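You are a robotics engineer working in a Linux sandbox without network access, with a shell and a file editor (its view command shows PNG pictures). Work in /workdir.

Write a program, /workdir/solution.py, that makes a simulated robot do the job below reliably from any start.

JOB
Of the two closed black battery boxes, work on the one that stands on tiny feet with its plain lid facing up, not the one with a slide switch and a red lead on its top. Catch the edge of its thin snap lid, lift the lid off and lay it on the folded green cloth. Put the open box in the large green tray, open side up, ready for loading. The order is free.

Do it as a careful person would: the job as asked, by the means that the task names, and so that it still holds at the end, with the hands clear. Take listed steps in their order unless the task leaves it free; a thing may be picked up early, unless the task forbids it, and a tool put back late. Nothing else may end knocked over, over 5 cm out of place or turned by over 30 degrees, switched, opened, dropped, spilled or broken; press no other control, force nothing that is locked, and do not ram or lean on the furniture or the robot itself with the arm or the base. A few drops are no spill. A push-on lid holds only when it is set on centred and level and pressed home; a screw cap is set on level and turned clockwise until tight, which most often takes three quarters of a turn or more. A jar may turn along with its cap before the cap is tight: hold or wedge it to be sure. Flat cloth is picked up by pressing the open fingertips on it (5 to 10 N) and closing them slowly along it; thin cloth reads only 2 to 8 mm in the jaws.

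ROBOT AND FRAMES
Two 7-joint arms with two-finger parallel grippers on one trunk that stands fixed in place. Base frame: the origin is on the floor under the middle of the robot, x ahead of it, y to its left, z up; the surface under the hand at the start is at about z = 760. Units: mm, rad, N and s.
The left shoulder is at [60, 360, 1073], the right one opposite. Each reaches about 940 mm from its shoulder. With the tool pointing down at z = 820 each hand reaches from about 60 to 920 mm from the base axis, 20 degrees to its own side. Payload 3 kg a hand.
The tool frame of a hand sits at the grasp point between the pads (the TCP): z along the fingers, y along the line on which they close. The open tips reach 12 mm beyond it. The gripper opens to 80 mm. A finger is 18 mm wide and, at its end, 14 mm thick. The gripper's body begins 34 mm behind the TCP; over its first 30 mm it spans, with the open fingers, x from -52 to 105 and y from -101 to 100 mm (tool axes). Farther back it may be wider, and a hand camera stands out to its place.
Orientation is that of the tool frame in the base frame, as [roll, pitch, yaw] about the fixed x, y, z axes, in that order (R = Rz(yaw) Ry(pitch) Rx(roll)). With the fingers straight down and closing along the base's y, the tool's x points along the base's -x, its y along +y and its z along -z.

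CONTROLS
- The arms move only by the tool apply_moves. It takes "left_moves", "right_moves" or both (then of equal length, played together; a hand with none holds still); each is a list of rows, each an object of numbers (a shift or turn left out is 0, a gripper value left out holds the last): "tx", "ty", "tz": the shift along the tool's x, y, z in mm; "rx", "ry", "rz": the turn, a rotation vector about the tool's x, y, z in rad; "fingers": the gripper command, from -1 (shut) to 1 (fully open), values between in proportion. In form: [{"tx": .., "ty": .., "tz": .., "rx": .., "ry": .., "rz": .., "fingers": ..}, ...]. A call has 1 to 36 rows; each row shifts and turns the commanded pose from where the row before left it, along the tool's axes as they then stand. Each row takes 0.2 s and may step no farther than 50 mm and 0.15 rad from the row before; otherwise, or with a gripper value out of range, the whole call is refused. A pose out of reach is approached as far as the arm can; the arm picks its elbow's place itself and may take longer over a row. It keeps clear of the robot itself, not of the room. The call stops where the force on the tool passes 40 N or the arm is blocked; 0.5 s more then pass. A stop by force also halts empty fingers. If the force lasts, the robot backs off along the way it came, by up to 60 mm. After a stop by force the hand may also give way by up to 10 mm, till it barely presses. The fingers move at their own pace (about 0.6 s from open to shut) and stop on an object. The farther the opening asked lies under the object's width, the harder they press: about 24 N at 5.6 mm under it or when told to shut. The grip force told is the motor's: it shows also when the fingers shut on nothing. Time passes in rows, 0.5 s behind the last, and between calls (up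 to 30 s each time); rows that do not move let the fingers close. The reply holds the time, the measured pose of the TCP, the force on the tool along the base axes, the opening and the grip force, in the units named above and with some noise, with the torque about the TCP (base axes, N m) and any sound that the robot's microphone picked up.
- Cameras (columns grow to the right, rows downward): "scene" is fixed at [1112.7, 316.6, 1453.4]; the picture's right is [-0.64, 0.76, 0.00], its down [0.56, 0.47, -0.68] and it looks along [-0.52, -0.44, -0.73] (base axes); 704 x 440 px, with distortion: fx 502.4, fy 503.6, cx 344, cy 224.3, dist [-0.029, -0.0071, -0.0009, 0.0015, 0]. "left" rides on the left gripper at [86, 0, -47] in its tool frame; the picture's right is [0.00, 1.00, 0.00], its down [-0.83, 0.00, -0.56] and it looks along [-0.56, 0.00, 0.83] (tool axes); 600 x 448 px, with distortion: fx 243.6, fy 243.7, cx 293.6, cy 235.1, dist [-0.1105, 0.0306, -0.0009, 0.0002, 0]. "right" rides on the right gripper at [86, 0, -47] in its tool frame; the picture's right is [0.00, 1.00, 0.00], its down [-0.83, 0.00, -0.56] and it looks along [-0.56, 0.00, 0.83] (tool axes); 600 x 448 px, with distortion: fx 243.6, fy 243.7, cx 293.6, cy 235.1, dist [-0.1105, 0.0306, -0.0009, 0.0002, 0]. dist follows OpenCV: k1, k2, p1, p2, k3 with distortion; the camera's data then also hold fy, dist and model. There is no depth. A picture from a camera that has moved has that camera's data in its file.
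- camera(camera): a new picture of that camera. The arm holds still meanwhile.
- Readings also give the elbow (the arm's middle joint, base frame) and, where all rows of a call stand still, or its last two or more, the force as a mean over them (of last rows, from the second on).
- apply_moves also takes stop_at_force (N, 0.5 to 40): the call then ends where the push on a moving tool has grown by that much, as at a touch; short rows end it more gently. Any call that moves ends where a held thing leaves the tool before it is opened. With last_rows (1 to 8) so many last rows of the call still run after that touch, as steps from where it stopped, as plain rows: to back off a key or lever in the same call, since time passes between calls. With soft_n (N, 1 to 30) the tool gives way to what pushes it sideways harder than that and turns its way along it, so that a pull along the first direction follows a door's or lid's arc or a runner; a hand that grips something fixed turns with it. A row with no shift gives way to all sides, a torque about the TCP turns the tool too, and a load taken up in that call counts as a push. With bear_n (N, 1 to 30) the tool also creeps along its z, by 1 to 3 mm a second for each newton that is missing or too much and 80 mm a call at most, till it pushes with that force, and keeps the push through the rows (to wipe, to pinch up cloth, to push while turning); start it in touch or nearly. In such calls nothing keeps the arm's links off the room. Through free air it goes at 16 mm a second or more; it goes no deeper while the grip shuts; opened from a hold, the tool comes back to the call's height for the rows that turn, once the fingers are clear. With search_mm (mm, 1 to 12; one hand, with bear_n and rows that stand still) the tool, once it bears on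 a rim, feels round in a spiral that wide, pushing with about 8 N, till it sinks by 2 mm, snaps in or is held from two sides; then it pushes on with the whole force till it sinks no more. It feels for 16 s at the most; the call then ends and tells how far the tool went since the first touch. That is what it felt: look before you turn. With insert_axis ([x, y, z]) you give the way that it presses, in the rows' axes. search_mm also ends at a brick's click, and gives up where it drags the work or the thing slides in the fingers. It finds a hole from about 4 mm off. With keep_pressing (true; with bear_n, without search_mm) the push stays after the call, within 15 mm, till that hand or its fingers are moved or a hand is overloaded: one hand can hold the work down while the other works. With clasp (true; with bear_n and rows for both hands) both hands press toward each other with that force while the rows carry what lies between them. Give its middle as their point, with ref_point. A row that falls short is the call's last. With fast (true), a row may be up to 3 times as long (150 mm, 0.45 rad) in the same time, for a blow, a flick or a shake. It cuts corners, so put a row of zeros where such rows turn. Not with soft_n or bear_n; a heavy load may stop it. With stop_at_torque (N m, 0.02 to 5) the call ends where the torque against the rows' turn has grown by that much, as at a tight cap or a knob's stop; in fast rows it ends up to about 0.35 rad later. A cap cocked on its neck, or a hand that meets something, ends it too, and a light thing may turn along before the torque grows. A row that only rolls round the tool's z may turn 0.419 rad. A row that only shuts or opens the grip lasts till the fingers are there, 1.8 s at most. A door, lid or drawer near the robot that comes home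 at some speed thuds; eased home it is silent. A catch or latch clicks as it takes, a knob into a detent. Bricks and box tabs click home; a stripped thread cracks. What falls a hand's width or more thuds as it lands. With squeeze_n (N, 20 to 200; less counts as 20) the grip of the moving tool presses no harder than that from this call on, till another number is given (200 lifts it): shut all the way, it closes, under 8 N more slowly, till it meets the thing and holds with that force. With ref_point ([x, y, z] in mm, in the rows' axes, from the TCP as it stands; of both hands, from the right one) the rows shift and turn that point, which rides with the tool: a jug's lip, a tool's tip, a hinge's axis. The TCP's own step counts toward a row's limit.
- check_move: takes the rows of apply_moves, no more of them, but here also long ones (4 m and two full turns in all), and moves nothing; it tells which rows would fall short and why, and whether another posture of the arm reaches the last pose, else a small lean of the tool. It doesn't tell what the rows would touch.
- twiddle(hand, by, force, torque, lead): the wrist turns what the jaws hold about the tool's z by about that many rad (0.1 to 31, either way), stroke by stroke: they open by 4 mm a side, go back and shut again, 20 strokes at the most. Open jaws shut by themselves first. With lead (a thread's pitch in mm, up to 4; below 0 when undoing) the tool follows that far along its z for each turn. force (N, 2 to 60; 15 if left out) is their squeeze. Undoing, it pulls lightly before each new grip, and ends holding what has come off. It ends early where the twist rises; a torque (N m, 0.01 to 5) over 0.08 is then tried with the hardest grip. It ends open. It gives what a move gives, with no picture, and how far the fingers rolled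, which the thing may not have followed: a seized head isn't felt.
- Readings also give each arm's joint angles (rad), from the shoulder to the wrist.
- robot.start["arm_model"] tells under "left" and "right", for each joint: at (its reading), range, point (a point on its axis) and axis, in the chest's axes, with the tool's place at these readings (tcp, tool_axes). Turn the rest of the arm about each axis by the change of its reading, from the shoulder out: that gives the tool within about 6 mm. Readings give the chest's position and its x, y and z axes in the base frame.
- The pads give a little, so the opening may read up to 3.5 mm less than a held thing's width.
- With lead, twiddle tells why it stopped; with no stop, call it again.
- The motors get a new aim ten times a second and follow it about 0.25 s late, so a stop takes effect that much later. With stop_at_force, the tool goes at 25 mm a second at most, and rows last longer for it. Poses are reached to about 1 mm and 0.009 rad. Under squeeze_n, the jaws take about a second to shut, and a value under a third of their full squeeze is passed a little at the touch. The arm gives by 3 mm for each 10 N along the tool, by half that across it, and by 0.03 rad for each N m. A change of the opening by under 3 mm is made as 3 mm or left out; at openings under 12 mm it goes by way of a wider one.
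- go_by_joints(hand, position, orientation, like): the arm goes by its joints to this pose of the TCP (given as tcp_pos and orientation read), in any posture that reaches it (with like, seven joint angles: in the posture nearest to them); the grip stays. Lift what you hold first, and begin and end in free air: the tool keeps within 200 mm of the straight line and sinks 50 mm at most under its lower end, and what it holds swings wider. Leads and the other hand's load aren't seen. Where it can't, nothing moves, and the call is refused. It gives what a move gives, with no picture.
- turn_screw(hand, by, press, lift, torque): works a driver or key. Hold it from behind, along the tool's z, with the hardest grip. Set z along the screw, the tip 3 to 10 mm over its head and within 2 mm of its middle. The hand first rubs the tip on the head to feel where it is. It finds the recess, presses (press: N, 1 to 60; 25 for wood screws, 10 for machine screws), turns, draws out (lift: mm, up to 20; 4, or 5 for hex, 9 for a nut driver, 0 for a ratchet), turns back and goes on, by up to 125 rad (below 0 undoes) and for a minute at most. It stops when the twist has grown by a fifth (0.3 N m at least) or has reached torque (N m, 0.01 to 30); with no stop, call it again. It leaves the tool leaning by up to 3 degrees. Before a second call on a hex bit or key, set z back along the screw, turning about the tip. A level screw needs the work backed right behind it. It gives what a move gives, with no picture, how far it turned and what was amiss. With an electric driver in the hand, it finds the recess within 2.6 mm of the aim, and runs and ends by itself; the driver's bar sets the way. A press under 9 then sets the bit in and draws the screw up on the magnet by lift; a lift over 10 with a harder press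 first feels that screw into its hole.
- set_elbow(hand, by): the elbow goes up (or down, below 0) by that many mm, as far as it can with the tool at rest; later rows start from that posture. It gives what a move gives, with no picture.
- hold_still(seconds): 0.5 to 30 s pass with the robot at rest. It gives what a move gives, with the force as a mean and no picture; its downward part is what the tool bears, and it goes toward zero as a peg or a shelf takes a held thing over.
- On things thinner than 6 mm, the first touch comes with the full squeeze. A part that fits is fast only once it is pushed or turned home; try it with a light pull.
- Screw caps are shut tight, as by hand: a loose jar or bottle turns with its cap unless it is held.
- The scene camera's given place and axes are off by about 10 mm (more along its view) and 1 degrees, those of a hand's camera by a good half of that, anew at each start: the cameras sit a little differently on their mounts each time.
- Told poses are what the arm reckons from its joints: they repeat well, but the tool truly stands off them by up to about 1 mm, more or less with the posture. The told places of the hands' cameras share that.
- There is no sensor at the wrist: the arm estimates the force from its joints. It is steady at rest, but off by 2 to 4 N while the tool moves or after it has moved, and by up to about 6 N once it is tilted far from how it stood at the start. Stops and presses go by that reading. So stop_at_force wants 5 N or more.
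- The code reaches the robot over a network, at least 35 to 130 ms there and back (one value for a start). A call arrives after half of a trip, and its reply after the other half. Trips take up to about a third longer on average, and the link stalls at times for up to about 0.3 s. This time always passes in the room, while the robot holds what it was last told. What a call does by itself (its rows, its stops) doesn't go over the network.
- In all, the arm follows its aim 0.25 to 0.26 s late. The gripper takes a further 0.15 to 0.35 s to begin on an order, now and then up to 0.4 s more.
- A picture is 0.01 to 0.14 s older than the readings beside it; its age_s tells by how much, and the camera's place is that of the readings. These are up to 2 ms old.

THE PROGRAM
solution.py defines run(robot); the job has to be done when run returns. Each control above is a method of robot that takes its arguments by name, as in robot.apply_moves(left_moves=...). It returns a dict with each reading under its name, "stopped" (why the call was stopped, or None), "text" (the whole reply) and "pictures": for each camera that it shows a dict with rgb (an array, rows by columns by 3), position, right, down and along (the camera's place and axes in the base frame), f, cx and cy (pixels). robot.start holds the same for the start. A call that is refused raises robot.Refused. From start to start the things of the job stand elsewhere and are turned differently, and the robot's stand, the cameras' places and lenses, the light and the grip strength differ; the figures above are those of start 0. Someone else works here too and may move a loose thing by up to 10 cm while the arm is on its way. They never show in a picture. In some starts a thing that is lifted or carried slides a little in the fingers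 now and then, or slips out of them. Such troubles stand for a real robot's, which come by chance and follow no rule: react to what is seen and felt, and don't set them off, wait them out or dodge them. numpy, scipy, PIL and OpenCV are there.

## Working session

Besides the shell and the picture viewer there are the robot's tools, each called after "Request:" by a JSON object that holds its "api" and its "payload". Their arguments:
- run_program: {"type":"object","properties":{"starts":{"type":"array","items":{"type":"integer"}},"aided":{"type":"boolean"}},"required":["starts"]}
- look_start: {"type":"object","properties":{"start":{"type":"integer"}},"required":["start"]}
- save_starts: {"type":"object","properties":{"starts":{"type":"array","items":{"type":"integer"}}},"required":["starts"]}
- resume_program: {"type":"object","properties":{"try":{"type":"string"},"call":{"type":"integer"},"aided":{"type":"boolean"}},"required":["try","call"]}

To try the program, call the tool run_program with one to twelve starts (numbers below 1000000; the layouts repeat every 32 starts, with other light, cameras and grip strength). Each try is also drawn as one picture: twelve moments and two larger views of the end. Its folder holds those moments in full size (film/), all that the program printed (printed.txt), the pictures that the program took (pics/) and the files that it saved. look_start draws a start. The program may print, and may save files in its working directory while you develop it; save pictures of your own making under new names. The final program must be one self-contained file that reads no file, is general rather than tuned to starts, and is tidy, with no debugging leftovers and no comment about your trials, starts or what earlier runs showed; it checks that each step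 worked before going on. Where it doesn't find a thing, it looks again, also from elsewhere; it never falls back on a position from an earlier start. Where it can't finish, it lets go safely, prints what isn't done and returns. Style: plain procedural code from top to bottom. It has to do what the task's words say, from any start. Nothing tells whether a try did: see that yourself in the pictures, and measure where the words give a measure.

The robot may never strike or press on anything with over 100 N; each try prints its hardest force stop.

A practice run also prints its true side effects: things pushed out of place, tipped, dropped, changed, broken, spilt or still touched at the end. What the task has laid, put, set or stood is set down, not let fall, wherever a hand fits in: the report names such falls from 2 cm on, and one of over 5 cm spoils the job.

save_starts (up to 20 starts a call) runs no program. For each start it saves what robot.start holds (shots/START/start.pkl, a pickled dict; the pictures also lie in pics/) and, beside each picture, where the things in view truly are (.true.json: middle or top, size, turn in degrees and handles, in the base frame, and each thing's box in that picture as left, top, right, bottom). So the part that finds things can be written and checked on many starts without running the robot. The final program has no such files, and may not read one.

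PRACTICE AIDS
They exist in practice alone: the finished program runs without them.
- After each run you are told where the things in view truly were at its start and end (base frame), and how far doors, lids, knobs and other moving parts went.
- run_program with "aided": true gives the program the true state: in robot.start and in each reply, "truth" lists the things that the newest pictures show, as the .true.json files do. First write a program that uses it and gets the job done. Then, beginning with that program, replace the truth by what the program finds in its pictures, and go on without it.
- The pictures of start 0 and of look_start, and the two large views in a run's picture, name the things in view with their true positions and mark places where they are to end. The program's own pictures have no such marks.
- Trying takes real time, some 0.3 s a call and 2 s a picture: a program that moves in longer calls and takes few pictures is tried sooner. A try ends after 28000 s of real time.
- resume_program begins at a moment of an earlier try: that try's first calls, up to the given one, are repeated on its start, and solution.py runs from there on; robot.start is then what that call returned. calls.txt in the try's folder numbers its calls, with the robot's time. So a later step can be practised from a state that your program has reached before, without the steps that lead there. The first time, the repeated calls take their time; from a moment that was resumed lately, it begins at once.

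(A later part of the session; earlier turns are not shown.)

View /workdir/mx.png

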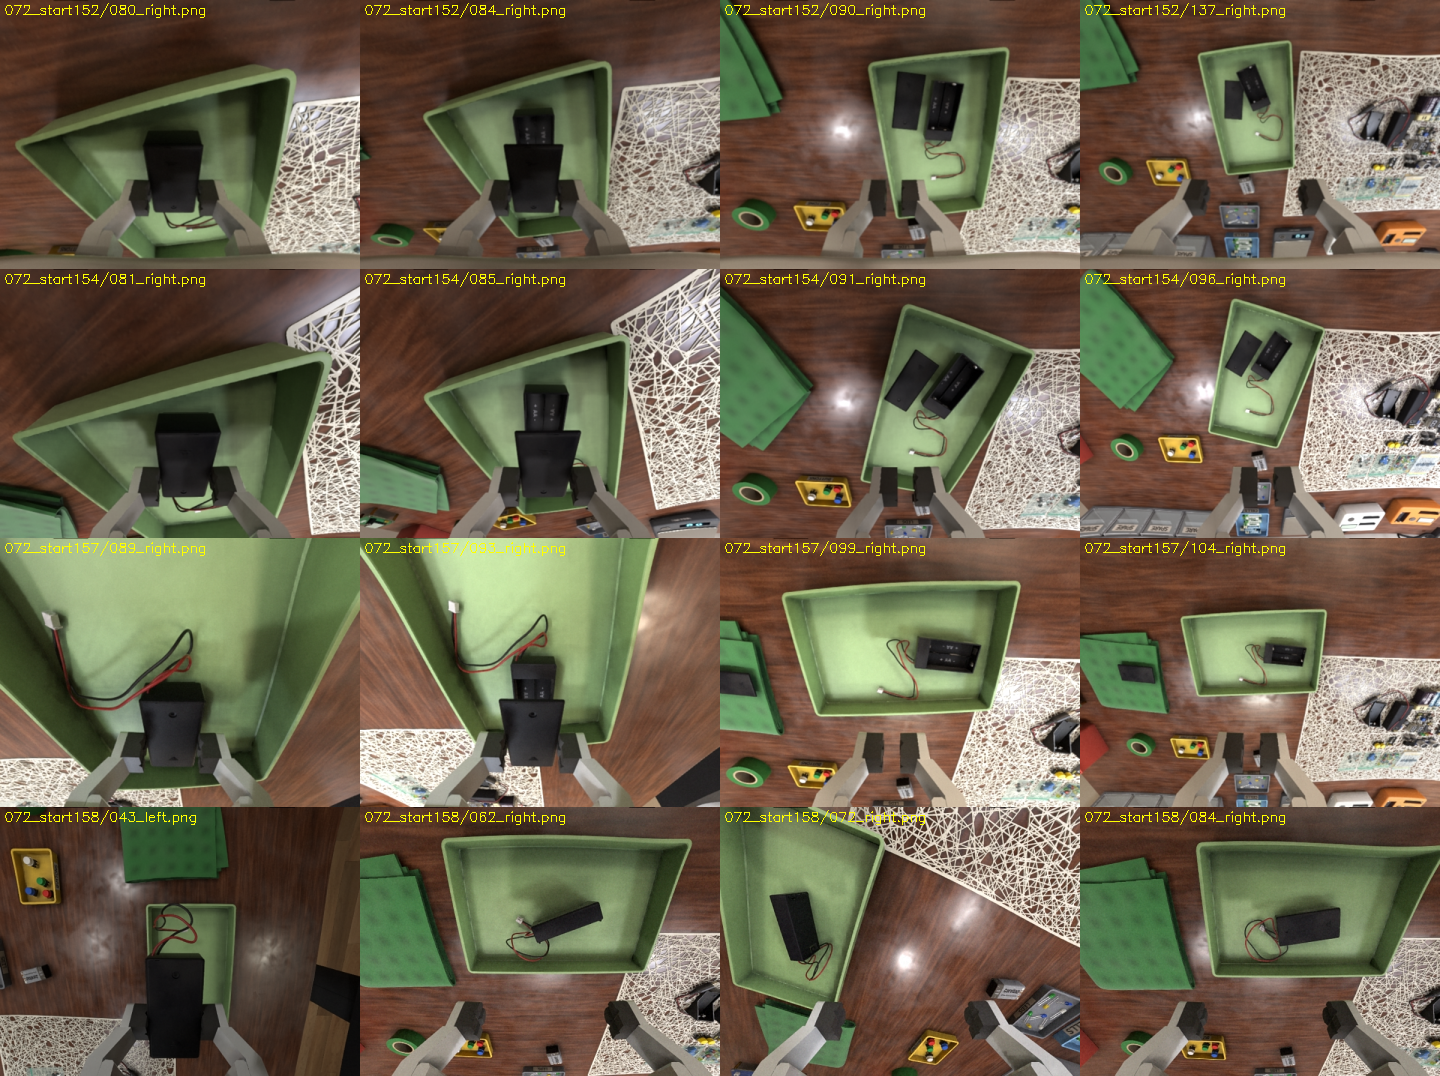

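Request:
{"api": "run_program", "payload": {"starts": [161,162,163,164,165,166,167,168,171,172,173,180]}}

```text
start 161: the program ran to its end; ended at 142 s after 90 calls; force stops 0; side effects: none; picture: runs/073_start161/film.png
truly, at the start (base frame, mm): footed battery box middle [814.0, 123.0, 770.0], turned -94.0 degrees; folded cleaning cloth middle [651.0, -384.0, 770.0], turned 9.0 degrees; kit tray top [688.0, -105.0, 763.0], turned -3.0 degrees; kit tray middle [688.0, -105.0, 775.0], turned -3.0 degrees; red jumper pin middle [652.0, 277.0, 763.0], turned 162.0 degrees; purple nine volt battery middle [697.0, 216.0, 769.0], turned -89.0 degrees; alkaline battery middle [698.0, 239.0, 768.0], turned 3.0 degrees; alkaline battery middle [698.0, 253.0, 768.0], turned 3.0 degrees; red jumper wire middle [665.0, 312.0, 762.0]; red jumper wire middle [679.0, 314.0, 762.0]; red battery lead middle [715.0, 152.0, 771.0]; black jumper wire middle [670.0, 353.0, 762.0]; black battery lead middle [717.0, 154.0, 770.0]; orange jumper wire middle [686.0, 354.0, 762.0]; green jumper wire middle [692.0, 358.0, 762.0]; barrel plug middle [700.0, 103.0, 766.0], turned 107.0 degrees
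truly, at the end (base frame, mm): footed battery box middle [640.0, -95.0, 771.0], turned -109.0 degrees; folded cleaning cloth middle [651.0, -384.0, 770.0], turned 9.0 degrees; kit tray top [688.0, -105.0, 763.0], turned -3.0 degrees; propeller middle [508.0, -566.0, 804.0], turned to 0.0 degrees (shut 0.0, open 360.0); motor module middle [500.0, -560.0, 780.0], turned -90.0 degrees; lamp module middle [600.0, -560.0, 775.0], turned -90.0 degrees; red jumper wire middle [665.0, 312.0, 762.0]; red jumper pin middle [652.0, 277.0, 763.0], turned 162.0 degrees; black jumper wire middle [670.0, 353.0, 762.0]; black jumper pin middle [680.0, 310.0, 763.0], turned -73.0 degrees; red jumper wire middle [679.0, 314.0, 762.0]; orange jumper pin middle [687.0, 306.0, 763.0], turned -91.0 degrees; orange jumper wire middle [686.0, 354.0, 762.0]; green jumper pin middle [692.0, 312.0, 763.0], turned -82.0 degrees; green jumper wire middle [692.0, 358.0, 762.0]; white jumper pin middle [698.0, 306.0, 763.0], turned -79.0 degrees
truly, parts that move: red button cap slides from 0 (shut) to 0 (open) mm: -0 at the start, -0 to -0 on the way, -0 at the end; green button cap slides from 0 (shut) to 0 (open) mm: -0 at the start, -0 to -0 on the way, -0 at the end; blue button cap slides from 0 (shut) to 0 (open) mm: -0 at the start, -0 to -0 on the way, -0 at the end; propeller turns from 0 (shut) to 360 (open) degrees: 0 at the start, 0 to 0 on the way, 0 at the end; yellow button cap slides from 0 (shut) to 0 (open) mm: -0 at the start, -0 to -0 on the way, -0 at the end; flat battery box switch slides from -3 (shut) to 0 (open) mm: -0 at the start, -0 to -0 on the way, -0 at the end; white button cap slides from 0 (shut) to 0 (open) mm: -0 at the start, -0 to -0 on the way, -0 at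 the end
Done: the lid lies on the cloth
Done: the open box stands in the tray

start 162: the program ran to its end; ended at 142 s after 86 calls; force stops 0; side effects: none; picture: runs/073_start162/film.png
truly, at the start (base frame, mm): footed battery box middle [814.0, 123.0, 770.0], turned -94.0 degrees; folded cleaning cloth middle [627.0, -398.0, 770.0], turned 166.0 degrees; kit tray top [583.0, -140.0, 763.0], turned -90.0 degrees; kit tray middle [583.0, -140.0, 775.0], turned -90.0 degrees; purple nine volt battery middle [697.0, 216.0, 769.0], turned -89.0 degrees; red battery lead middle [715.0, 152.0, 771.0]; barrel plug middle [700.0, 103.0, 766.0], turned 107.0 degrees; black battery lead middle [717.0, 154.0, 770.0]; alkaline battery middle [698.0, 239.0, 768.0], turned 3.0 degrees; alkaline battery middle [698.0, 253.0, 768.0], turned 3.0 degrees; red jumper wire middle [665.0, 312.0, 762.0]; flat box plug middle [729.0, 94.0, 763.0], turned -121.0 degrees; nine volt holder middle [734.0, 125.0, 771.0], turned -99.0 degrees; flat battery box middle [739.0, 178.0, 771.0], turned 86.0 degrees; black jumper pin middle [680.0, 310.0, 763.0], turned -73.0 degrees; red jumper wire middle [679.0, 314.0, 762.0]
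truly, at the end (base frame, mm): footed battery box middle [579.0, -88.0, 771.0], turned 179.0 degrees; folded cleaning cloth middle [627.0, -398.0, 770.0], turned 166.0 degrees; kit tray top [583.0, -140.0, 763.0], turned -90.0 degrees; propeller middle [508.0, -566.0, 804.0], turned to 0.0 degrees (shut 0.0, open 360.0); motor module middle [500.0, -560.0, 780.0], turned -90.0 degrees; lamp module middle [600.0, -560.0, 775.0], turned -90.0 degrees; red jumper pin middle [650.0, 372.0, 763.0], turned 106.0 degrees; red jumper wire middle [665.0, 312.0, 762.0]; footed battery box lid middle [623.0, -396.0, 781.0], turned 176.0 degrees; black jumper wire middle [670.0, 353.0, 762.0]; black jumper pin middle [663.0, 397.0, 763.0], turned 99.0 degrees; black jumper pin middle [680.0, 310.0, 763.0], turned -73.0 degrees; red jumper wire middle [679.0, 314.0, 762.0]; red jumper pin middle [676.0, 378.0, 763.0], turned 97.0 degrees; orange jumper wire middle [686.0, 354.0, 762.0]; green jumper pin middle [692.0, 312.0, 763.0], turned -82.0 degrees
truly, parts that move: red button cap slides from 0 (shut) to 0 (open) mm: -0 at the start, -0 to -0 on the way, -0 at the end; green button cap slides from 0 (shut) to 0 (open) mm: -0 at the start, -0 to -0 on the way, -0 at the end; blue button cap slides from 0 (shut) to 0 (open) mm: -0 at the start, -0 to -0 on the way, -0 at the end; white button cap slides from 0 (shut) to 0 (open) mm: -0 at the start, -0 to -0 on the way, -0 at the end; propeller turns from 0 (shut) to 360 (open) degrees: 0 at the start, 0 to 0 on the way, 0 at the end; yellow button cap slides from 0 (shut) to 0 (open) mm: -0 at the start, -0 to -0 on the way, -0 at the end; flat battery box switch slides from -3 (shut) to 0 (open) mm: -0 at the start, -0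 to -0 on the way, -0 at the end; gas sensor trimmer turns from -120 (shut) to 120 (open) degrees: -0 at the start, -0 to -0 on the way, -0 at the end
Done: the lid lies on the cloth
Done: the open box stands in the tray

start 163: the program ran to its end; ended at 135 s after 85 calls; force stops 0; side effects: none; picture: runs/073_start163/film.png
truly, at the start (base frame, mm): footed battery box middle [814.0, 123.0, 770.0], turned -94.0 degrees; folded cleaning cloth middle [614.0, -336.0, 770.0], turned -121.0 degrees; kit tray top [651.0, -131.0, 762.0], turned -176.0 degrees; purple nine volt battery middle [697.0, 216.0, 769.0], turned -89.0 degrees; alkaline battery middle [698.0, 239.0, 768.0], turned 3.0 degrees; alkaline battery middle [698.0, 253.0, 768.0], turned 3.0 degrees; red jumper wire middle [665.0, 312.0, 762.0]; red battery lead middle [715.0, 152.0, 771.0]; black battery lead middle [717.0, 154.0, 770.0]; barrel plug middle [700.0, 103.0, 766.0], turned 123.0 degrees; kit tray middle [651.0, -131.0, 774.0], turned -176.0 degrees; red jumper wire middle [679.0, 314.0, 762.0]; black jumper wire middle [670.0, 353.0, 762.0]; orange jumper wire middle [686.0, 354.0, 762.0]; flat battery box middle [739.0, 177.0, 771.0], turned 86.0 degrees; nine volt holder middle [734.0, 125.0, 771.0], turned -99.0 degrees
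truly, at the end (base frame, mm): footed battery box middle [603.0, -130.0, 771.0], turned -103.0 degrees; folded cleaning cloth middle [614.0, -336.0, 770.0], turned -121.0 degrees; kit tray top [651.0, -131.0, 762.0], turned -176.0 degrees; propeller middle [508.0, -566.0, 804.0], turned to 0.0 degrees (shut 0.0, open 360.0); motor module middle [500.0, -560.0, 780.0], turned -90.0 degrees; lamp module middle [600.0, -560.0, 775.0], turned -90.0 degrees; red jumper pin middle [652.0, 277.0, 763.0], turned 162.0 degrees; red jumper pin middle [666.0, 251.0, 763.0], turned -80.0 degrees; alkaline battery middle [698.0, 253.0, 768.0], turned 3.0 degrees; footed battery box lid middle [610.0, -336.0, 781.0], turned -102.0 degrees; alkaline battery middle [698.0, 239.0, 768.0], turned 3.0 degrees; purple nine volt battery middle [697.0, 216.0, 769.0], turned -89.0 degrees; voltmeter module middle [700.0, -560.0, 771.0], turned -90.0 degrees; microphone board middle [747.0, 251.0, 766.0], turned -90.0 degrees; line sensor middle [782.0, 318.0, 765.0], turned -83.0 degrees; red battery lead middle [715.0, 152.0, 771.0]
truly, parts that move: red button cap slides from 0 (shut) to 0 (open) mm: -0 at the start, -0 to -0 on the way, -0 at the end; green button cap slides from 0 (shut) to 0 (open) mm: -0 at the start, -0 to -0 on the way, -0 at the end; blue button cap slides from 0 (shut) to 0 (open) mm: -0 at the start, -0 to -0 on the way, -0 at the end; white button cap slides from 0 (shut) to 0 (open) mm: -0 at the start, -0 to -0 on the way, -0 at the end; propeller turns from 0 (shut) to 360 (open) degrees: 0 at the start, 0 to 0 on the way, 0 at the end; yellow button cap slides from 0 (shut) to 0 (open) mm: -0 at the start, -0 to -0 on the way, -0 at the end; flat battery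 box switch slides from -3 (shut) to 0 (open) mm: -0 at the start, -0 to -0 on the way, -0 at the end
Done: the lid lies on the cloth
Done: the open box stands in the tray

start 164: the program ran to its end; ended at 140 s after 89 calls; force stops 0; side effects: none; picture: runs/073_start164/film.png
truly, at the start (base frame, mm): footed battery box middle [764.0, 123.0, 770.0], turned -94.0 degrees; folded cleaning cloth middle [551.0, -387.0, 770.0], turned -177.0 degrees; kit tray top [551.0, -156.0, 762.0], turned 173.0 degrees; red jumper wire middle [615.0, 312.0, 762.0]; alkaline battery middle [648.0, 253.0, 768.0], turned 3.0 degrees; red jumper wire middle [629.0, 314.0, 762.0]; alkaline battery middle [648.0, 239.0, 768.0], turned 3.0 degrees; purple nine volt battery middle [647.0, 216.0, 769.0], turned -89.0 degrees; black jumper wire middle [620.0, 353.0, 762.0]; kit tray middle [551.0, -156.0, 774.0], turned 173.0 degrees; orange jumper wire middle [636.0, 354.0, 762.0]; green jumper wire middle [642.0, 358.0, 762.0]; white jumper wire middle [648.0, 353.0, 762.0]; yellow jumper wire middle [661.0, 348.0, 762.0]; blue jumper wire middle [655.0, 358.0, 762.0]; microphone board middle [697.0, 251.0, 766.0], turned -90.0 degrees
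truly, at the end (base frame, mm): footed battery box middle [503.0, -144.0, 771.0], turned -116.0 degrees; folded cleaning cloth middle [551.0, -387.0, 770.0], turned -177.0 degrees; kit tray top [551.0, -157.0, 762.0], turned 173.0 degrees; propeller middle [458.0, -566.0, 804.0], turned to 0.0 degrees (shut 0.0, open 360.0); motor module middle [450.0, -560.0, 780.0], turned -90.0 degrees; lamp module middle [550.0, -560.0, 775.0], turned -90.0 degrees; red jumper pin middle [602.0, 277.0, 763.0], turned 162.0 degrees; footed battery box lid middle [552.0, -381.0, 781.0], turned -113.0 degrees; red jumper pin middle [616.0, 251.0, 763.0], turned -80.0 degrees; alkaline battery middle [648.0, 239.0, 768.0], turned 3.0 degrees; purple nine volt battery middle [647.0, 216.0, 769.0], turned -89.0 degrees; voltmeter module middle [650.0, -560.0, 771.0], turned -90.0 degrees; digit display middle [726.0, 234.0, 767.0], turned -89.0 degrees; red battery lead middle [665.0, 152.0, 771.0]; black battery lead middle [667.0, 154.0, 770.0]; gas sensor middle [720.0, 202.0, 769.0], turned -92.0 degrees
truly, parts that move: red button cap slides from 0 (shut) to 0 (open) mm: -0 at the start, -0 to -0 on the way, -0 at the end; green button cap slides from 0 (shut) to 0 (open) mm: -0 at the start, -0 to -0 on the way, -0 at the end; blue button cap slides from 0 (shut) to 0 (open) mm: -0 at the start, -0 to -0 on the way, -0 at the end; propeller turns from 0 (shut) to 360 (open) degrees: 0 at the start, 0 to 0 on the way, 0 at the end; yellow button cap slides from 0 (shut) to 0 (open) mm: -0 at the start, -0 to -0 on the way, -0 at the end; flat battery box switch slides from -3 (shut) to 0 (open) mm: -0 at the start, -0 to -0 on the way, -0 at the end; white button cap slides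 from 0 (shut) to 0 (open) mm: -0 at the start, -0 to -0 on the way, -0 at the end
Done: the lid lies on the cloth
Done: the open box stands in the tray

start 165: the program ran to its end; ended at 153 s after 102 calls; force stops 0; side effects: none; picture: runs/073_start165/film.png
truly, at the start (base frame, mm): footed battery box middle [864.0, 123.0, 770.0], turned -94.0 degrees; folded cleaning cloth middle [704.0, -371.0, 770.0], turned -55.0 degrees; kit tray top [660.0, -160.0, 762.0], turned -171.0 degrees; red jumper wire middle [715.0, 312.0, 762.0]; purple nine volt battery middle [747.0, 216.0, 769.0], turned -89.0 degrees; alkaline battery middle [748.0, 239.0, 768.0], turned 3.0 degrees; alkaline battery middle [748.0, 253.0, 768.0], turned 3.0 degrees; kit tray middle [660.0, -160.0, 774.0], turned -171.0 degrees; red jumper wire middle [729.0, 314.0, 762.0]; black jumper wire middle [720.0, 353.0, 762.0]; red battery lead middle [765.0, 152.0, 771.0]; black battery lead middle [767.0, 154.0, 770.0]; barrel plug middle [750.0, 103.0, 766.0], turned 123.0 degrees; orange jumper wire middle [736.0, 354.0, 762.0]; green jumper wire middle [742.0, 358.0, 762.0]; white jumper wire middle [748.0, 354.0, 762.0]
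truly, at the end (base frame, mm): footed battery box middle [644.0, -134.0, 771.0], turned -59.0 degrees; folded cleaning cloth middle [704.0, -371.0, 770.0], turned -55.0 degrees; kit tray top [661.0, -160.0, 762.0], turned -171.0 degrees; propeller middle [558.0, -566.0, 804.0], turned to 0.0 degrees (shut 0.0, open 360.0); motor module middle [550.0, -560.0, 780.0], turned -90.0 degrees; lamp module middle [650.0, -560.0, 775.0], turned -90.0 degrees; alkaline battery middle [748.0, 253.0, 768.0], turned 3.0 degrees; alkaline battery middle [748.0, 239.0, 768.0], turned 3.0 degrees; footed battery box lid middle [704.0, -363.0, 781.0], turned -96.0 degrees; purple nine volt battery middle [747.0, 216.0, 769.0], turned -89.0 degrees; voltmeter module middle [750.0, -560.0, 771.0], turned -90.0 degrees; microphone board middle [797.0, 251.0, 766.0], turned -90.0 degrees; red battery lead middle [765.0, 152.0, 771.0]; black battery lead middle [767.0, 154.0, 770.0]; red probe lead middle [749.0, 529.0, 766.0]; line sensor middle [832.0, 318.0, 765.0], turned -83.0 degrees
truly, parts that move: red button cap slides from 0 (shut) to 0 (open) mm: -0 at the start, -0 to -0 on the way, -0 at the end; green button cap slides from 0 (shut) to 0 (open) mm: -0 at the start, -0 to -0 on the way, -0 at the end; propeller turns from 0 (shut) to 360 (open) degrees: 0 at the start, 0 to 0 on the way, 0 at the end; yellow button cap slides from 0 (shut) to 0 (open) mm: -0 at the start, -0 to -0 on the way, -0 at the end; flat battery box switch slides from -3 (shut) to 0 (open) mm: -0 at the start, -0 to -0 on the way, -0 at the end; blue button cap slides from 0 (shut) to 0 (open) mm: -0 at the start, -0 to -0 on the way, -0 at the end; white button cap slides from 0 (shut) to 0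 (open) mm: -0 at the start, -0 to -0 on the way, -0 at the end
Done: the lid lies on the cloth
Done: the open box stands in the tray

start 166: the program ran to its end; ended at 148 s after 92 calls; force stops 0; side effects: none; picture: runs/073_start166/film.png
truly, at the start (base frame, mm): footed battery box middle [864.0, 173.0, 770.0], turned -94.0 degrees; folded cleaning cloth middle [633.0, -305.0, 770.0], turned 68.0 degrees; kit tray top [709.0, -86.0, 762.0], turned 166.0 degrees; kit tray middle [709.0, -86.0, 774.0], turned 166.0 degrees; propeller middle [558.0, -516.0, 804.0], turned to 0.0 degrees (shut 0.0, open 360.0); purple nine volt battery middle [747.0, 266.0, 769.0], turned -89.0 degrees; red jumper wire middle [715.0, 362.0, 762.0]; alkaline battery middle [748.0, 289.0, 768.0], turned 3.0 degrees; alkaline battery middle [748.0, 303.0, 768.0], turned 3.0 degrees; motor module middle [550.0, -510.0, 780.0], turned -90.0 degrees; red jumper wire middle [729.0, 364.0, 762.0]; red battery lead middle [765.0, 202.0, 771.0]; barrel plug middle [750.0, 153.0, 766.0], turned 123.0 degrees; black battery lead middle [767.0, 204.0, 770.0]; black jumper wire middle [720.0, 403.0, 762.0]; orange jumper wire middle [736.0, 404.0, 762.0]
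truly, at the end (base frame, mm): footed battery box middle [664.0, -68.0, 771.0], turned -119.0 degrees; folded cleaning cloth middle [633.0, -305.0, 770.0], turned 68.0 degrees; kit tray top [709.0, -86.0, 762.0], turned 166.0 degrees; propeller middle [558.0, -516.0, 804.0], turned to 0.0 degrees (shut 0.0, open 360.0); motor module middle [550.0, -510.0, 780.0], turned -90.0 degrees; lamp module middle [650.0, -510.0, 775.0], turned -90.0 degrees; red jumper pin middle [702.0, 327.0, 763.0], turned 162.0 degrees; red jumper wire middle [715.0, 362.0, 762.0]; red jumper wire middle [729.0, 364.0, 762.0]; black jumper wire middle [720.0, 403.0, 762.0]; alkaline battery middle [748.0, 303.0, 768.0], turned 3.0 degrees; alkaline battery middle [748.0, 289.0, 768.0], turned 3.0 degrees; purple nine volt battery middle [747.0, 266.0, 769.0], turned -89.0 degrees; orange jumper wire middle [736.0, 404.0, 762.0]; green jumper wire middle [742.0, 408.0, 762.0]; footed battery box lid middle [626.0, -300.0, 781.0], turned -119.0 degrees
truly, parts that move: propeller turns from 0 (shut) to 360 (open) degrees: 0 at the start, 0 to 0 on the way, 0 at the end; red button cap slides from 0 (shut) to 0 (open) mm: -0 at the start, -0 to -0 on the way, -0 at the end; green button cap slides from 0 (shut) to 0 (open) mm: -0 at the start, -0 to -0 on the way, -0 at the end; blue button cap slides from 0 (shut) to 0 (open) mm: -0 at the start, -0 to -0 on the way, -0 at the end; white button cap slides from 0 (shut) to 0 (open) mm: -0 at the start, -0 to -0 on the way, -0 at the end; yellow button cap slides from 0 (shut) to 0 (open) mm: -0 at the start, -0 to -0 on the way, -0 at the end; flat battery box switch slides from -3 (shut) to 0 (open) mm: -0 at the start, -0 to -0 on the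 way, -0 at the end
Done: the lid lies on the cloth
Done: the open box stands in the tray

start 167: the program ran to its end; ended at 158 s after 99 calls; force stops 0; side effects: none; picture: runs/073_start167/film.png
truly, at the start (base frame, mm): footed battery box middle [814.0, 173.0, 770.0], turned -94.0 degrees; folded cleaning cloth middle [601.0, -346.0, 770.0], turned -113.0 degrees; kit tray top [583.0, -90.0, 763.0], turned -90.0 degrees; red jumper wire middle [665.0, 362.0, 762.0]; red jumper wire middle [679.0, 364.0, 762.0]; alkaline battery middle [698.0, 303.0, 768.0], turned 3.0 degrees; black jumper wire middle [670.0, 403.0, 762.0]; alkaline battery middle [698.0, 289.0, 768.0], turned 3.0 degrees; purple nine volt battery middle [697.0, 266.0, 769.0], turned -89.0 degrees; orange jumper wire middle [686.0, 404.0, 762.0]; green jumper wire middle [692.0, 408.0, 762.0]; white jumper wire middle [698.0, 403.0, 762.0]; blue jumper wire middle [705.0, 408.0, 762.0]; yellow jumper wire middle [711.0, 398.0, 762.0]; microphone board middle [747.0, 301.0, 766.0], turned -90.0 degrees; red battery lead middle [715.0, 202.0, 771.0]
truly, at the end (base frame, mm): footed battery box middle [578.0, -42.0, 771.0], turned -180.0 degrees; folded cleaning cloth middle [601.0, -346.0, 770.0], turned -113.0 degrees; kit tray top [583.0, -94.0, 762.0], turned -90.0 degrees; propeller middle [508.0, -516.0, 804.0], turned to 0.0 degrees (shut 0.0, open 360.0); motor module middle [500.0, -510.0, 780.0], turned -90.0 degrees; lamp module middle [600.0, -510.0, 775.0], turned -90.0 degrees; alkaline battery middle [698.0, 303.0, 768.0], turned 3.0 degrees; alkaline battery middle [698.0, 289.0, 768.0], turned 3.0 degrees; purple nine volt battery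 middle [697.0, 266.0, 769.0], turned -89.0 degrees; footed battery box lid middle [602.0, -347.0, 781.0], turned 179.0 degrees; voltmeter module middle [700.0, -510.0, 771.0], turned -90.0 degrees; red battery lead middle [715.0, 202.0, 771.0]; microphone board middle [747.0, 301.0, 766.0], turned -90.0 degrees; black battery lead middle [717.0, 204.0, 770.0]; flat battery box middle [739.0, 227.0, 771.0], turned 86.0 degrees; digit display middle [777.0, 301.0, 767.0], turned -93.0 degrees
truly, parts that move: red button cap slides from 0 (shut) to 0 (open) mm: -0 at the start, -0 to -0 on the way, -0 at the end; propeller turns from 0 (shut) to 360 (open) degrees: 0 at the start, 0 to 0 on the way, 0 at the end; yellow button cap slides from 0 (shut) to 0 (open) mm: -0 at the start, -0 to -0 on the way, -0 at the end; flat battery box switch slides from -3 (shut) to 0 (open) mm: -0 at the start, -0 to -0 on the way, -0 at the end; gas sensor trimmer turns from -120 (shut) to 120 (open) degrees: -0 at the start, -0 to -0 on the way, -0 at the end; microphone board trimmer turns from -120 (shut) to 120 (open) degrees: -0 at the start, -0 to -0 on the way, -0 at the end; green button cap slides from 0 (shut) to 0 (open) mm: -0 at the start, -0 to -0 on the way, -0 at the end; white button cap slides from 0 (shut) to 0 (open) mm: -0 at the start, -0 to -0 on the way, -0 at the end
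Done: the lid lies on the cloth
Done: the open box stands in the tray

start 168: the program ran to its end; ended at 165 s after 110 calls; force stops 0; side effects: none; picture: runs/073_start168/film.png
truly, at the start (base frame, mm): footed battery box middle [764.0, 123.0, 770.0], turned -94.0 degrees; folded cleaning cloth middle [612.0, -357.0, 770.0], turned -75.0 degrees; kit tray top [563.0, -99.0, 763.0], turned 177.0 degrees; red button cap middle [773.0, -273.0, 773.0], slid to -0.0 (shut 0.0, open 0.0); push button middle [773.0, -273.0, 765.0], turned -78.0 degrees; green button cap middle [781.0, -293.0, 773.0], slid to -0.0 (shut 0.0, open 0.0); push button middle [781.0, -293.0, 765.0], turned -40.0 degrees; blue button cap middle [803.0, -278.0, 773.0], slid to -0.0 (shut 0.0, open 0.0); kit tray middle [563.0, -99.0, 775.0], turned 177.0 degrees; buttons tray middle [790.0, -300.0, 767.0], turned -90.0 degrees; red jumper wire middle [615.0, 312.0, 762.0]; push button middle [803.0, -278.0, 765.0], turned -115.0 degrees; white button cap middle [798.0, -325.0, 773.0], slid to -0.0 (shut 0.0, open 0.0); red jumper wire middle [629.0, 314.0, 762.0]; black jumper wire middle [620.0, 353.0, 762.0]; push button middle [798.0, -325.0, 765.0], turned -20.0 degrees
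truly, at the end (base frame, mm): footed battery box middle [517.0, -91.0, 771.0], turned -108.0 degrees; folded cleaning cloth middle [612.0, -357.0, 770.0], turned -75.0 degrees; kit tray top [564.0, -100.0, 763.0], turned 177.0 degrees; propeller middle [458.0, -566.0, 804.0], turned to 0.0 degrees (shut 0.0, open 360.0); motor module middle [450.0, -560.0, 780.0], turned -90.0 degrees; lamp module middle [550.0, -560.0, 775.0], turned -90.0 degrees; red jumper wire middle [615.0, 312.0, 762.0]; red jumper pin middle [602.0, 277.0, 763.0], turned 162.0 degrees; red jumper wire middle [629.0, 314.0, 762.0]; red jumper pin middle [616.0, 251.0, 763.0], turned -80.0 degrees; alkaline battery middle [648.0, 253.0, 768.0], turned 3.0 degrees; alkaline battery middle [648.0, 239.0, 768.0], turned 3.0 degrees; purple nine volt battery middle [647.0, 216.0, 769.0], turned -89.0 degrees; voltmeter module middle [650.0, -560.0, 771.0], turned -90.0 degrees; footed battery box lid middle [609.0, -355.0, 781.0], turned -108.0 degrees; microphone board middle [697.0, 251.0, 766.0], turned -90.0 degrees
truly, parts that move: red button cap slides from 0 (shut) to 0 (open) mm: -0 at the start, -0 to -0 on the way, -0 at the end; green button cap slides from 0 (shut) to 0 (open) mm: -0 at the start, -0 to -0 on the way, -0 at the end; blue button cap slides from 0 (shut) to 0 (open) mm: -0 at the start, -0 to -0 on the way, -0 at the end; white button cap slides from 0 (shut) to 0 (open) mm: -0 at the start, -0 to -0 on the way, -0 at the end; propeller turns from 0 (shut) to 360 (open) degrees: 0 at the start, 0 to 0 on the way, 0 at the end; yellow button cap slides from 0 (shut) to 0 (open) mm: -0 at the start, -0 to -0 on the way, -0 at the end; flat battery box switch slides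 from -3 (shut) to 0 (open) mm: -0 at the start, -0 to -0 on the way, -0 at the end
Done: the lid lies on the cloth
Done: the open box stands in the tray

start 171: the program ran to its end; ended at 438 s after 309 calls; force stops 0; side effects: box a/cap was dropped, not set down; box a was dropped, not set down; picture: runs/073_start171/film.png
truly, at the start (base frame, mm): footed battery box middle [864.0, 123.0, 770.0], turned -94.0 degrees; folded cleaning cloth middle [695.0, -375.0, 770.0], turned -60.0 degrees; kit tray top [667.0, -133.0, 762.0], turned -36.0 degrees; kit tray middle [667.0, -133.0, 774.0], turned -36.0 degrees; propeller middle [558.0, -566.0, 804.0], turned to 0.0 degrees (shut 0.0, open 360.0); motor module middle [550.0, -560.0, 780.0], turned -90.0 degrees; lamp module middle [650.0, -560.0, 775.0], turned -90.0 degrees; red button cap middle [873.0, -273.0, 773.0], slid to -0.0 (shut 0.0, open 0.0); green button cap middle [881.0, -293.0, 773.0], slid to -0.0 (shut 0.0, open 0.0); red jumper wire middle [715.0, 312.0, 762.0]; voltmeter module middle [750.0, -560.0, 771.0], turned -90.0 degrees; push button middle [881.0, -293.0, 765.0], turned -40.0 degrees; purple nine volt battery middle [747.0, 216.0, 769.0], turned -89.0 degrees; alkaline battery middle [748.0, 239.0, 768.0], turned 3.0 degrees; alkaline battery middle [748.0, 253.0, 768.0], turned 3.0 degrees; red jumper wire middle [729.0, 314.0, 762.0]
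truly, at the end (base frame, mm): footed battery box middle [626.0, -92.0, 771.0], turned -139.0 degrees; folded cleaning cloth middle [695.0, -375.0, 770.0], turned -60.0 degrees; kit tray top [665.0, -127.0, 762.0], turned -35.0 degrees; propeller middle [558.0, -566.0, 804.0], turned to 0.0 degrees (shut 0.0, open 360.0); motor module middle [550.0, -560.0, 780.0], turned -90.0 degrees; lamp module middle [650.0, -560.0, 775.0], turned -90.0 degrees; red jumper wire middle [715.0, 312.0, 762.0]; black jumper wire middle [720.0, 353.0, 762.0]; red jumper wire middle [729.0, 314.0, 762.0]; orange jumper wire middle [736.0, 354.0, 762.0]; green jumper wire middle [742.0, 358.0, 762.0]; white jumper wire middle [748.0, 353.0, 762.0]; alkaline battery middle [748.0, 253.0, 768.0], turned 3.0 degrees; blue jumper wire middle [755.0, 358.0, 762.0]; yellow jumper pin middle [759.0, 295.0, 763.0], turned -73.0 degrees; alkaline battery middle [748.0, 239.0, 768.0], turned 3.0 degrees
truly, parts that move: propeller turns from 0 (shut) to 360 (open) degrees: 0 at the start, 0 to 0 on the way, 0 at the end; red button cap slides from 0 (shut) to 0 (open) mm: -0 at the start, -0 to -0 on the way, -0 at the end; green button cap slides from 0 (shut) to 0 (open) mm: -0 at the start, -0 to -0 on the way, -0 at the end; blue button cap slides from 0 (shut) to 0 (open) mm: -0 at the start, -0 to -0 on the way, -0 at the end; white button cap slides from 0 (shut) to 0 (open) mm: -0 at the start, -0 to -0 on the way, -0 at the end; yellow button cap slides from 0 (shut) to 0 (open) mm: -0 at the start, -0 to -0 on the way, -0 at the end; flat battery box switch slides from -3 (shut) to 0 (open) mm: -0 at the start, -0 to -0 on the way, -0 at the end; footed battery box switch slides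 from -3 (shut) to 0 (open) mm: -3 at the start, -3 to -3 on the way, -3 at the end
NOT done: the lid lies on the cloth
Done: the open box stands in the tray

start 172: the program ran to its end; ended at 159 s after 104 calls; force stops 0; side effects: none; picture: runs/073_start172/film.png
truly, at the start (base frame, mm): footed battery box middle [814.0, 123.0, 770.0], turned -94.0 degrees; folded cleaning cloth middle [643.0, -370.0, 770.0], turned 65.0 degrees; kit tray top [625.0, -153.0, 762.0], turned -6.0 degrees; red jumper wire middle [665.0, 312.0, 762.0]; red jumper wire middle [679.0, 314.0, 762.0]; black jumper wire middle [670.0, 353.0, 762.0]; orange jumper wire middle [686.0, 354.0, 762.0]; alkaline battery middle [698.0, 253.0, 768.0], turned 3.0 degrees; green jumper wire middle [692.0, 358.0, 762.0]; white jumper wire middle [698.0, 353.0, 762.0]; alkaline battery middle [698.0, 239.0, 768.0], turned 3.0 degrees; blue jumper wire middle [705.0, 358.0, 762.0]; yellow jumper wire middle [711.0, 348.0, 762.0]; purple nine volt battery middle [697.0, 216.0, 769.0], turned -89.0 degrees; microphone board middle [747.0, 251.0, 766.0], turned -90.0 degrees; line sensor middle [782.0, 318.0, 765.0], turned -83.0 degrees
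truly, at the end (base frame, mm): footed battery box middle [577.0, -146.0, 771.0], turned -111.0 degrees; folded cleaning cloth middle [643.0, -370.0, 770.0], turned 65.0 degrees; kit tray top [625.0, -153.0, 762.0], turned -6.0 degrees; propeller middle [508.0, -566.0, 804.0], turned to 0.0 degrees (shut 0.0, open 360.0); motor module middle [500.0, -560.0, 780.0], turned -90.0 degrees; lamp module middle [600.0, -560.0, 775.0], turned -90.0 degrees; red jumper wire middle [665.0, 312.0, 762.0]; red jumper pin middle [652.0, 277.0, 763.0], turned 162.0 degrees; red jumper wire middle [679.0, 314.0, 762.0]; red jumper pin middle [666.0, 251.0, 763.0], turned -80.0 degrees; alkaline battery middle [698.0, 253.0, 768.0], turned 3.0 degrees; footed battery box lid middle [635.0, -364.0, 781.0], turned -111.0 degrees; alkaline battery middle [698.0, 239.0, 768.0], turned 3.0 degrees; purple nine volt battery middle [697.0, 216.0, 769.0], turned -89.0 degrees; voltmeter module middle [700.0, -560.0, 771.0], turned -90.0 degrees; microphone board middle [747.0, 251.0, 766.0], turned -90.0 degrees
truly, parts that move: propeller turns from 0 (shut) to 360 (open) degrees: 0 at the start, 0 to 0 on the way, 0 at the end; yellow button cap slides from 0 (shut) to 0 (open) mm: -0 at the start, -0 to -0 on the way, -0 at the end; flat battery box switch slides from -3 (shut) to 0 (open) mm: -0 at the start, -0 to -0 on the way, -0 at the end; red button cap slides from 0 (shut) to 0 (open) mm: -0 at the start, -0 to -0 on the way, -0 at the end; green button cap slides from 0 (shut) to 0 (open) mm: -0 at the start, -0 to -0 on the way, -0 at the end; white button cap slides from 0 (shut) to 0 (open) mm: -0 at the start, -0 to -0 on the way, -0 at the end; blue button cap slides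 from 0 (shut) to 0 (open) mm: -0 at the start, -0 to -0 on the way, -0 at the end
Done: the lid lies on the cloth
Done: the open box stands in the tray

start 173: the program ran to its end; ended at 141 s after 84 calls; force stops 0; side effects: none; picture: runs/073_start173/film.png
truly, at the start (base frame, mm): footed battery box middle [864.0, 173.0, 770.0], turned -94.0 degrees; folded cleaning cloth middle [663.0, -333.0, 770.0], turned 63.0 degrees; kit tray top [633.0, -90.0, 763.0], turned -90.0 degrees; kit tray middle [633.0, -90.0, 775.0], turned -90.0 degrees; barrel plug middle [750.0, 153.0, 766.0], turned 107.0 degrees; purple nine volt battery middle [747.0, 266.0, 769.0], turned -89.0 degrees; red battery lead middle [765.0, 202.0, 771.0]; black battery lead middle [767.0, 204.0, 770.0]; alkaline battery middle [748.0, 289.0, 768.0], turned 3.0 degrees; alkaline battery middle [748.0, 303.0, 768.0], turned 3.0 degrees; propeller middle [558.0, -516.0, 804.0], turned to 0.0 degrees (shut 0.0, open 360.0); red jumper wire middle [715.0, 362.0, 762.0]; nine volt holder middle [784.0, 175.0, 771.0], turned -99.0 degrees; red jumper wire middle [729.0, 364.0, 762.0]; red button cap middle [873.0, -223.0, 773.0], slid to -0.0 (shut 0.0, open 0.0); flat battery box lid middle [789.0, 227.0, 762.0], turned 86.0 degrees
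truly, at the end (base frame, mm): footed battery box middle [629.0, -41.0, 771.0], turned -177.0 degrees; folded cleaning cloth middle [663.0, -333.0, 770.0], turned 63.0 degrees; kit tray top [633.0, -90.0, 763.0], turned -90.0 degrees; propeller middle [558.0, -516.0, 804.0], turned to 0.0 degrees (shut 0.0, open 360.0); motor module middle [550.0, -510.0, 780.0], turned -90.0 degrees; lamp module middle [650.0, -510.0, 775.0], turned -90.0 degrees; alkaline battery middle [748.0, 303.0, 768.0], turned 3.0 degrees; alkaline battery middle [748.0, 289.0, 768.0], turned 3.0 degrees; purple nine volt battery middle [747.0, 266.0, 769.0], turned -89.0 degrees; footed battery box lid middle [656.0, -328.0, 781.0], turned -178.0 degrees; voltmeter module middle [750.0, -510.0, 771.0], turned -90.0 degrees; red battery lead middle [765.0, 202.0, 771.0]; black battery lead middle [767.0, 204.0, 770.0]; microphone board middle [797.0, 300.0, 766.0], turned -90.0 degrees; barrel plug middle [750.0, 153.0, 766.0], turned 169.0 degrees; flat battery box middle [789.0, 227.0, 771.0], turned 86.0 degrees
truly, parts that move: propeller turns from 0 (shut) to 360 (open) degrees: 0 at the start, 0 to 0 on the way, 0 at the end; red button cap slides from 0 (shut) to 0 (open) mm: -0 at the start, -0 to -0 on the way, -0 at the end; green button cap slides from 0 (shut) to 0 (open) mm: -0 at the start, -0 to -0 on the way, -0 at the end; blue button cap slides from 0 (shut) to 0 (open) mm: -0 at the start, -0 to -0 on the way, -0 at the end; white button cap slides from 0 (shut) to 0 (open) mm: -0 at the start, -0 to -0 on the way, -0 at the end; yellow button cap slides from 0 (shut) to 0 (open) mm: -0 at the start, -0 to -0 on the way, -0 at the end; flat battery box switch slides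 from -3 (shut) to 0 (open) mm: -0 at the start, -0 to -0 on the way, -0 at the end
Done: the lid lies on the cloth
Done: the open box stands in the tray

start 180: the program ran to its end; ended at 147 s after 94 calls; force stops 0; side effects: none; picture: runs/073_start180/film.png
truly, at the start (base frame, mm): footed battery box middle [864.0, 73.0, 770.0], turned -94.0 degrees; folded cleaning cloth middle [638.0, -422.0, 770.0], turned -83.0 degrees; kit tray top [699.0, -209.0, 762.0], turned -171.0 degrees; kit tray middle [699.0, -209.0, 774.0], turned -171.0 degrees; red jumper wire middle [715.0, 262.0, 762.0]; black jumper wire middle [720.0, 303.0, 762.0]; red jumper wire middle [729.0, 264.0, 762.0]; alkaline battery middle [748.0, 203.0, 768.0], turned 3.0 degrees; orange jumper wire middle [736.0, 304.0, 762.0]; alkaline battery middle [748.0, 189.0, 768.0], turned 3.0 degrees; green jumper wire middle [742.0, 308.0, 762.0]; purple nine volt battery middle [747.0, 166.0, 769.0], turned -89.0 degrees; white jumper wire middle [748.0, 303.0, 762.0]; blue jumper wire middle [755.0, 308.0, 762.0]; yellow jumper wire middle [761.0, 298.0, 762.0]; microphone board middle [797.0, 200.0, 766.0], turned -90.0 degrees
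truly, at the end (base frame, mm): footed battery box middle [650.0, -214.0, 771.0], turned -95.0 degrees; folded cleaning cloth middle [638.0, -422.0, 770.0], turned -83.0 degrees; kit tray top [700.0, -210.0, 762.0], turned -171.0 degrees; propeller middle [558.0, -616.0, 804.0], turned to 0.0 degrees (shut 0.0, open 360.0); motor module middle [550.0, -610.0, 780.0], turned -90.0 degrees; footed battery box lid middle [635.0, -421.0, 781.0], turned -95.0 degrees; lamp module middle [650.0, -610.0, 775.0], turned -90.0 degrees; alkaline battery middle [748.0, 203.0, 768.0], turned 3.0 degrees; alkaline battery middle [748.0, 189.0, 768.0], turned 3.0 degrees; red probe lead middle [749.0, 479.0, 766.0]; purple nine volt battery middle [747.0, 166.0, 769.0], turned -89.0 degrees; voltmeter module middle [750.0, -610.0, 771.0], turned -90.0 degrees; microphone board middle [797.0, 200.0, 766.0], turned -90.0 degrees; black probe lead middle [749.0, 540.0, 766.0]; line sensor middle [832.0, 268.0, 765.0], turned -83.0 degrees; red probe middle [832.0, 448.0, 765.0], turned -90.0 degrees
truly, parts that move: propeller turns from 0 (shut) to 360 (open) degrees: 0 at the start, 0 to 0 on the way, 0 at the end; yellow button cap slides from 0 (shut) to 0 (open) mm: -0 at the start, -0 to -0 on the way, -0 at the end; flat battery box switch slides from -3 (shut) to 0 (open) mm: -0 at the start, -0 to -0 on the way, -0 at the end; red button cap slides from 0 (shut) to 0 (open) mm: -0 at the start, -0 to -0 on the way, -0 at the end; green button cap slides from 0 (shut) to 0 (open) mm: -0 at the start, -0 to -0 on the way, -0 at the end; blue button cap slides from 0 (shut) to 0 (open) mm: -0 at the start, -0 to -0 on the way, -0 at the end; white button cap slides from 0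 (shut) to 0 (open) mm: -0 at the start, -0 to -0 on the way, -0 at the end
Done: the lid lies on the cloth
Done: the open box stands in the tray
```

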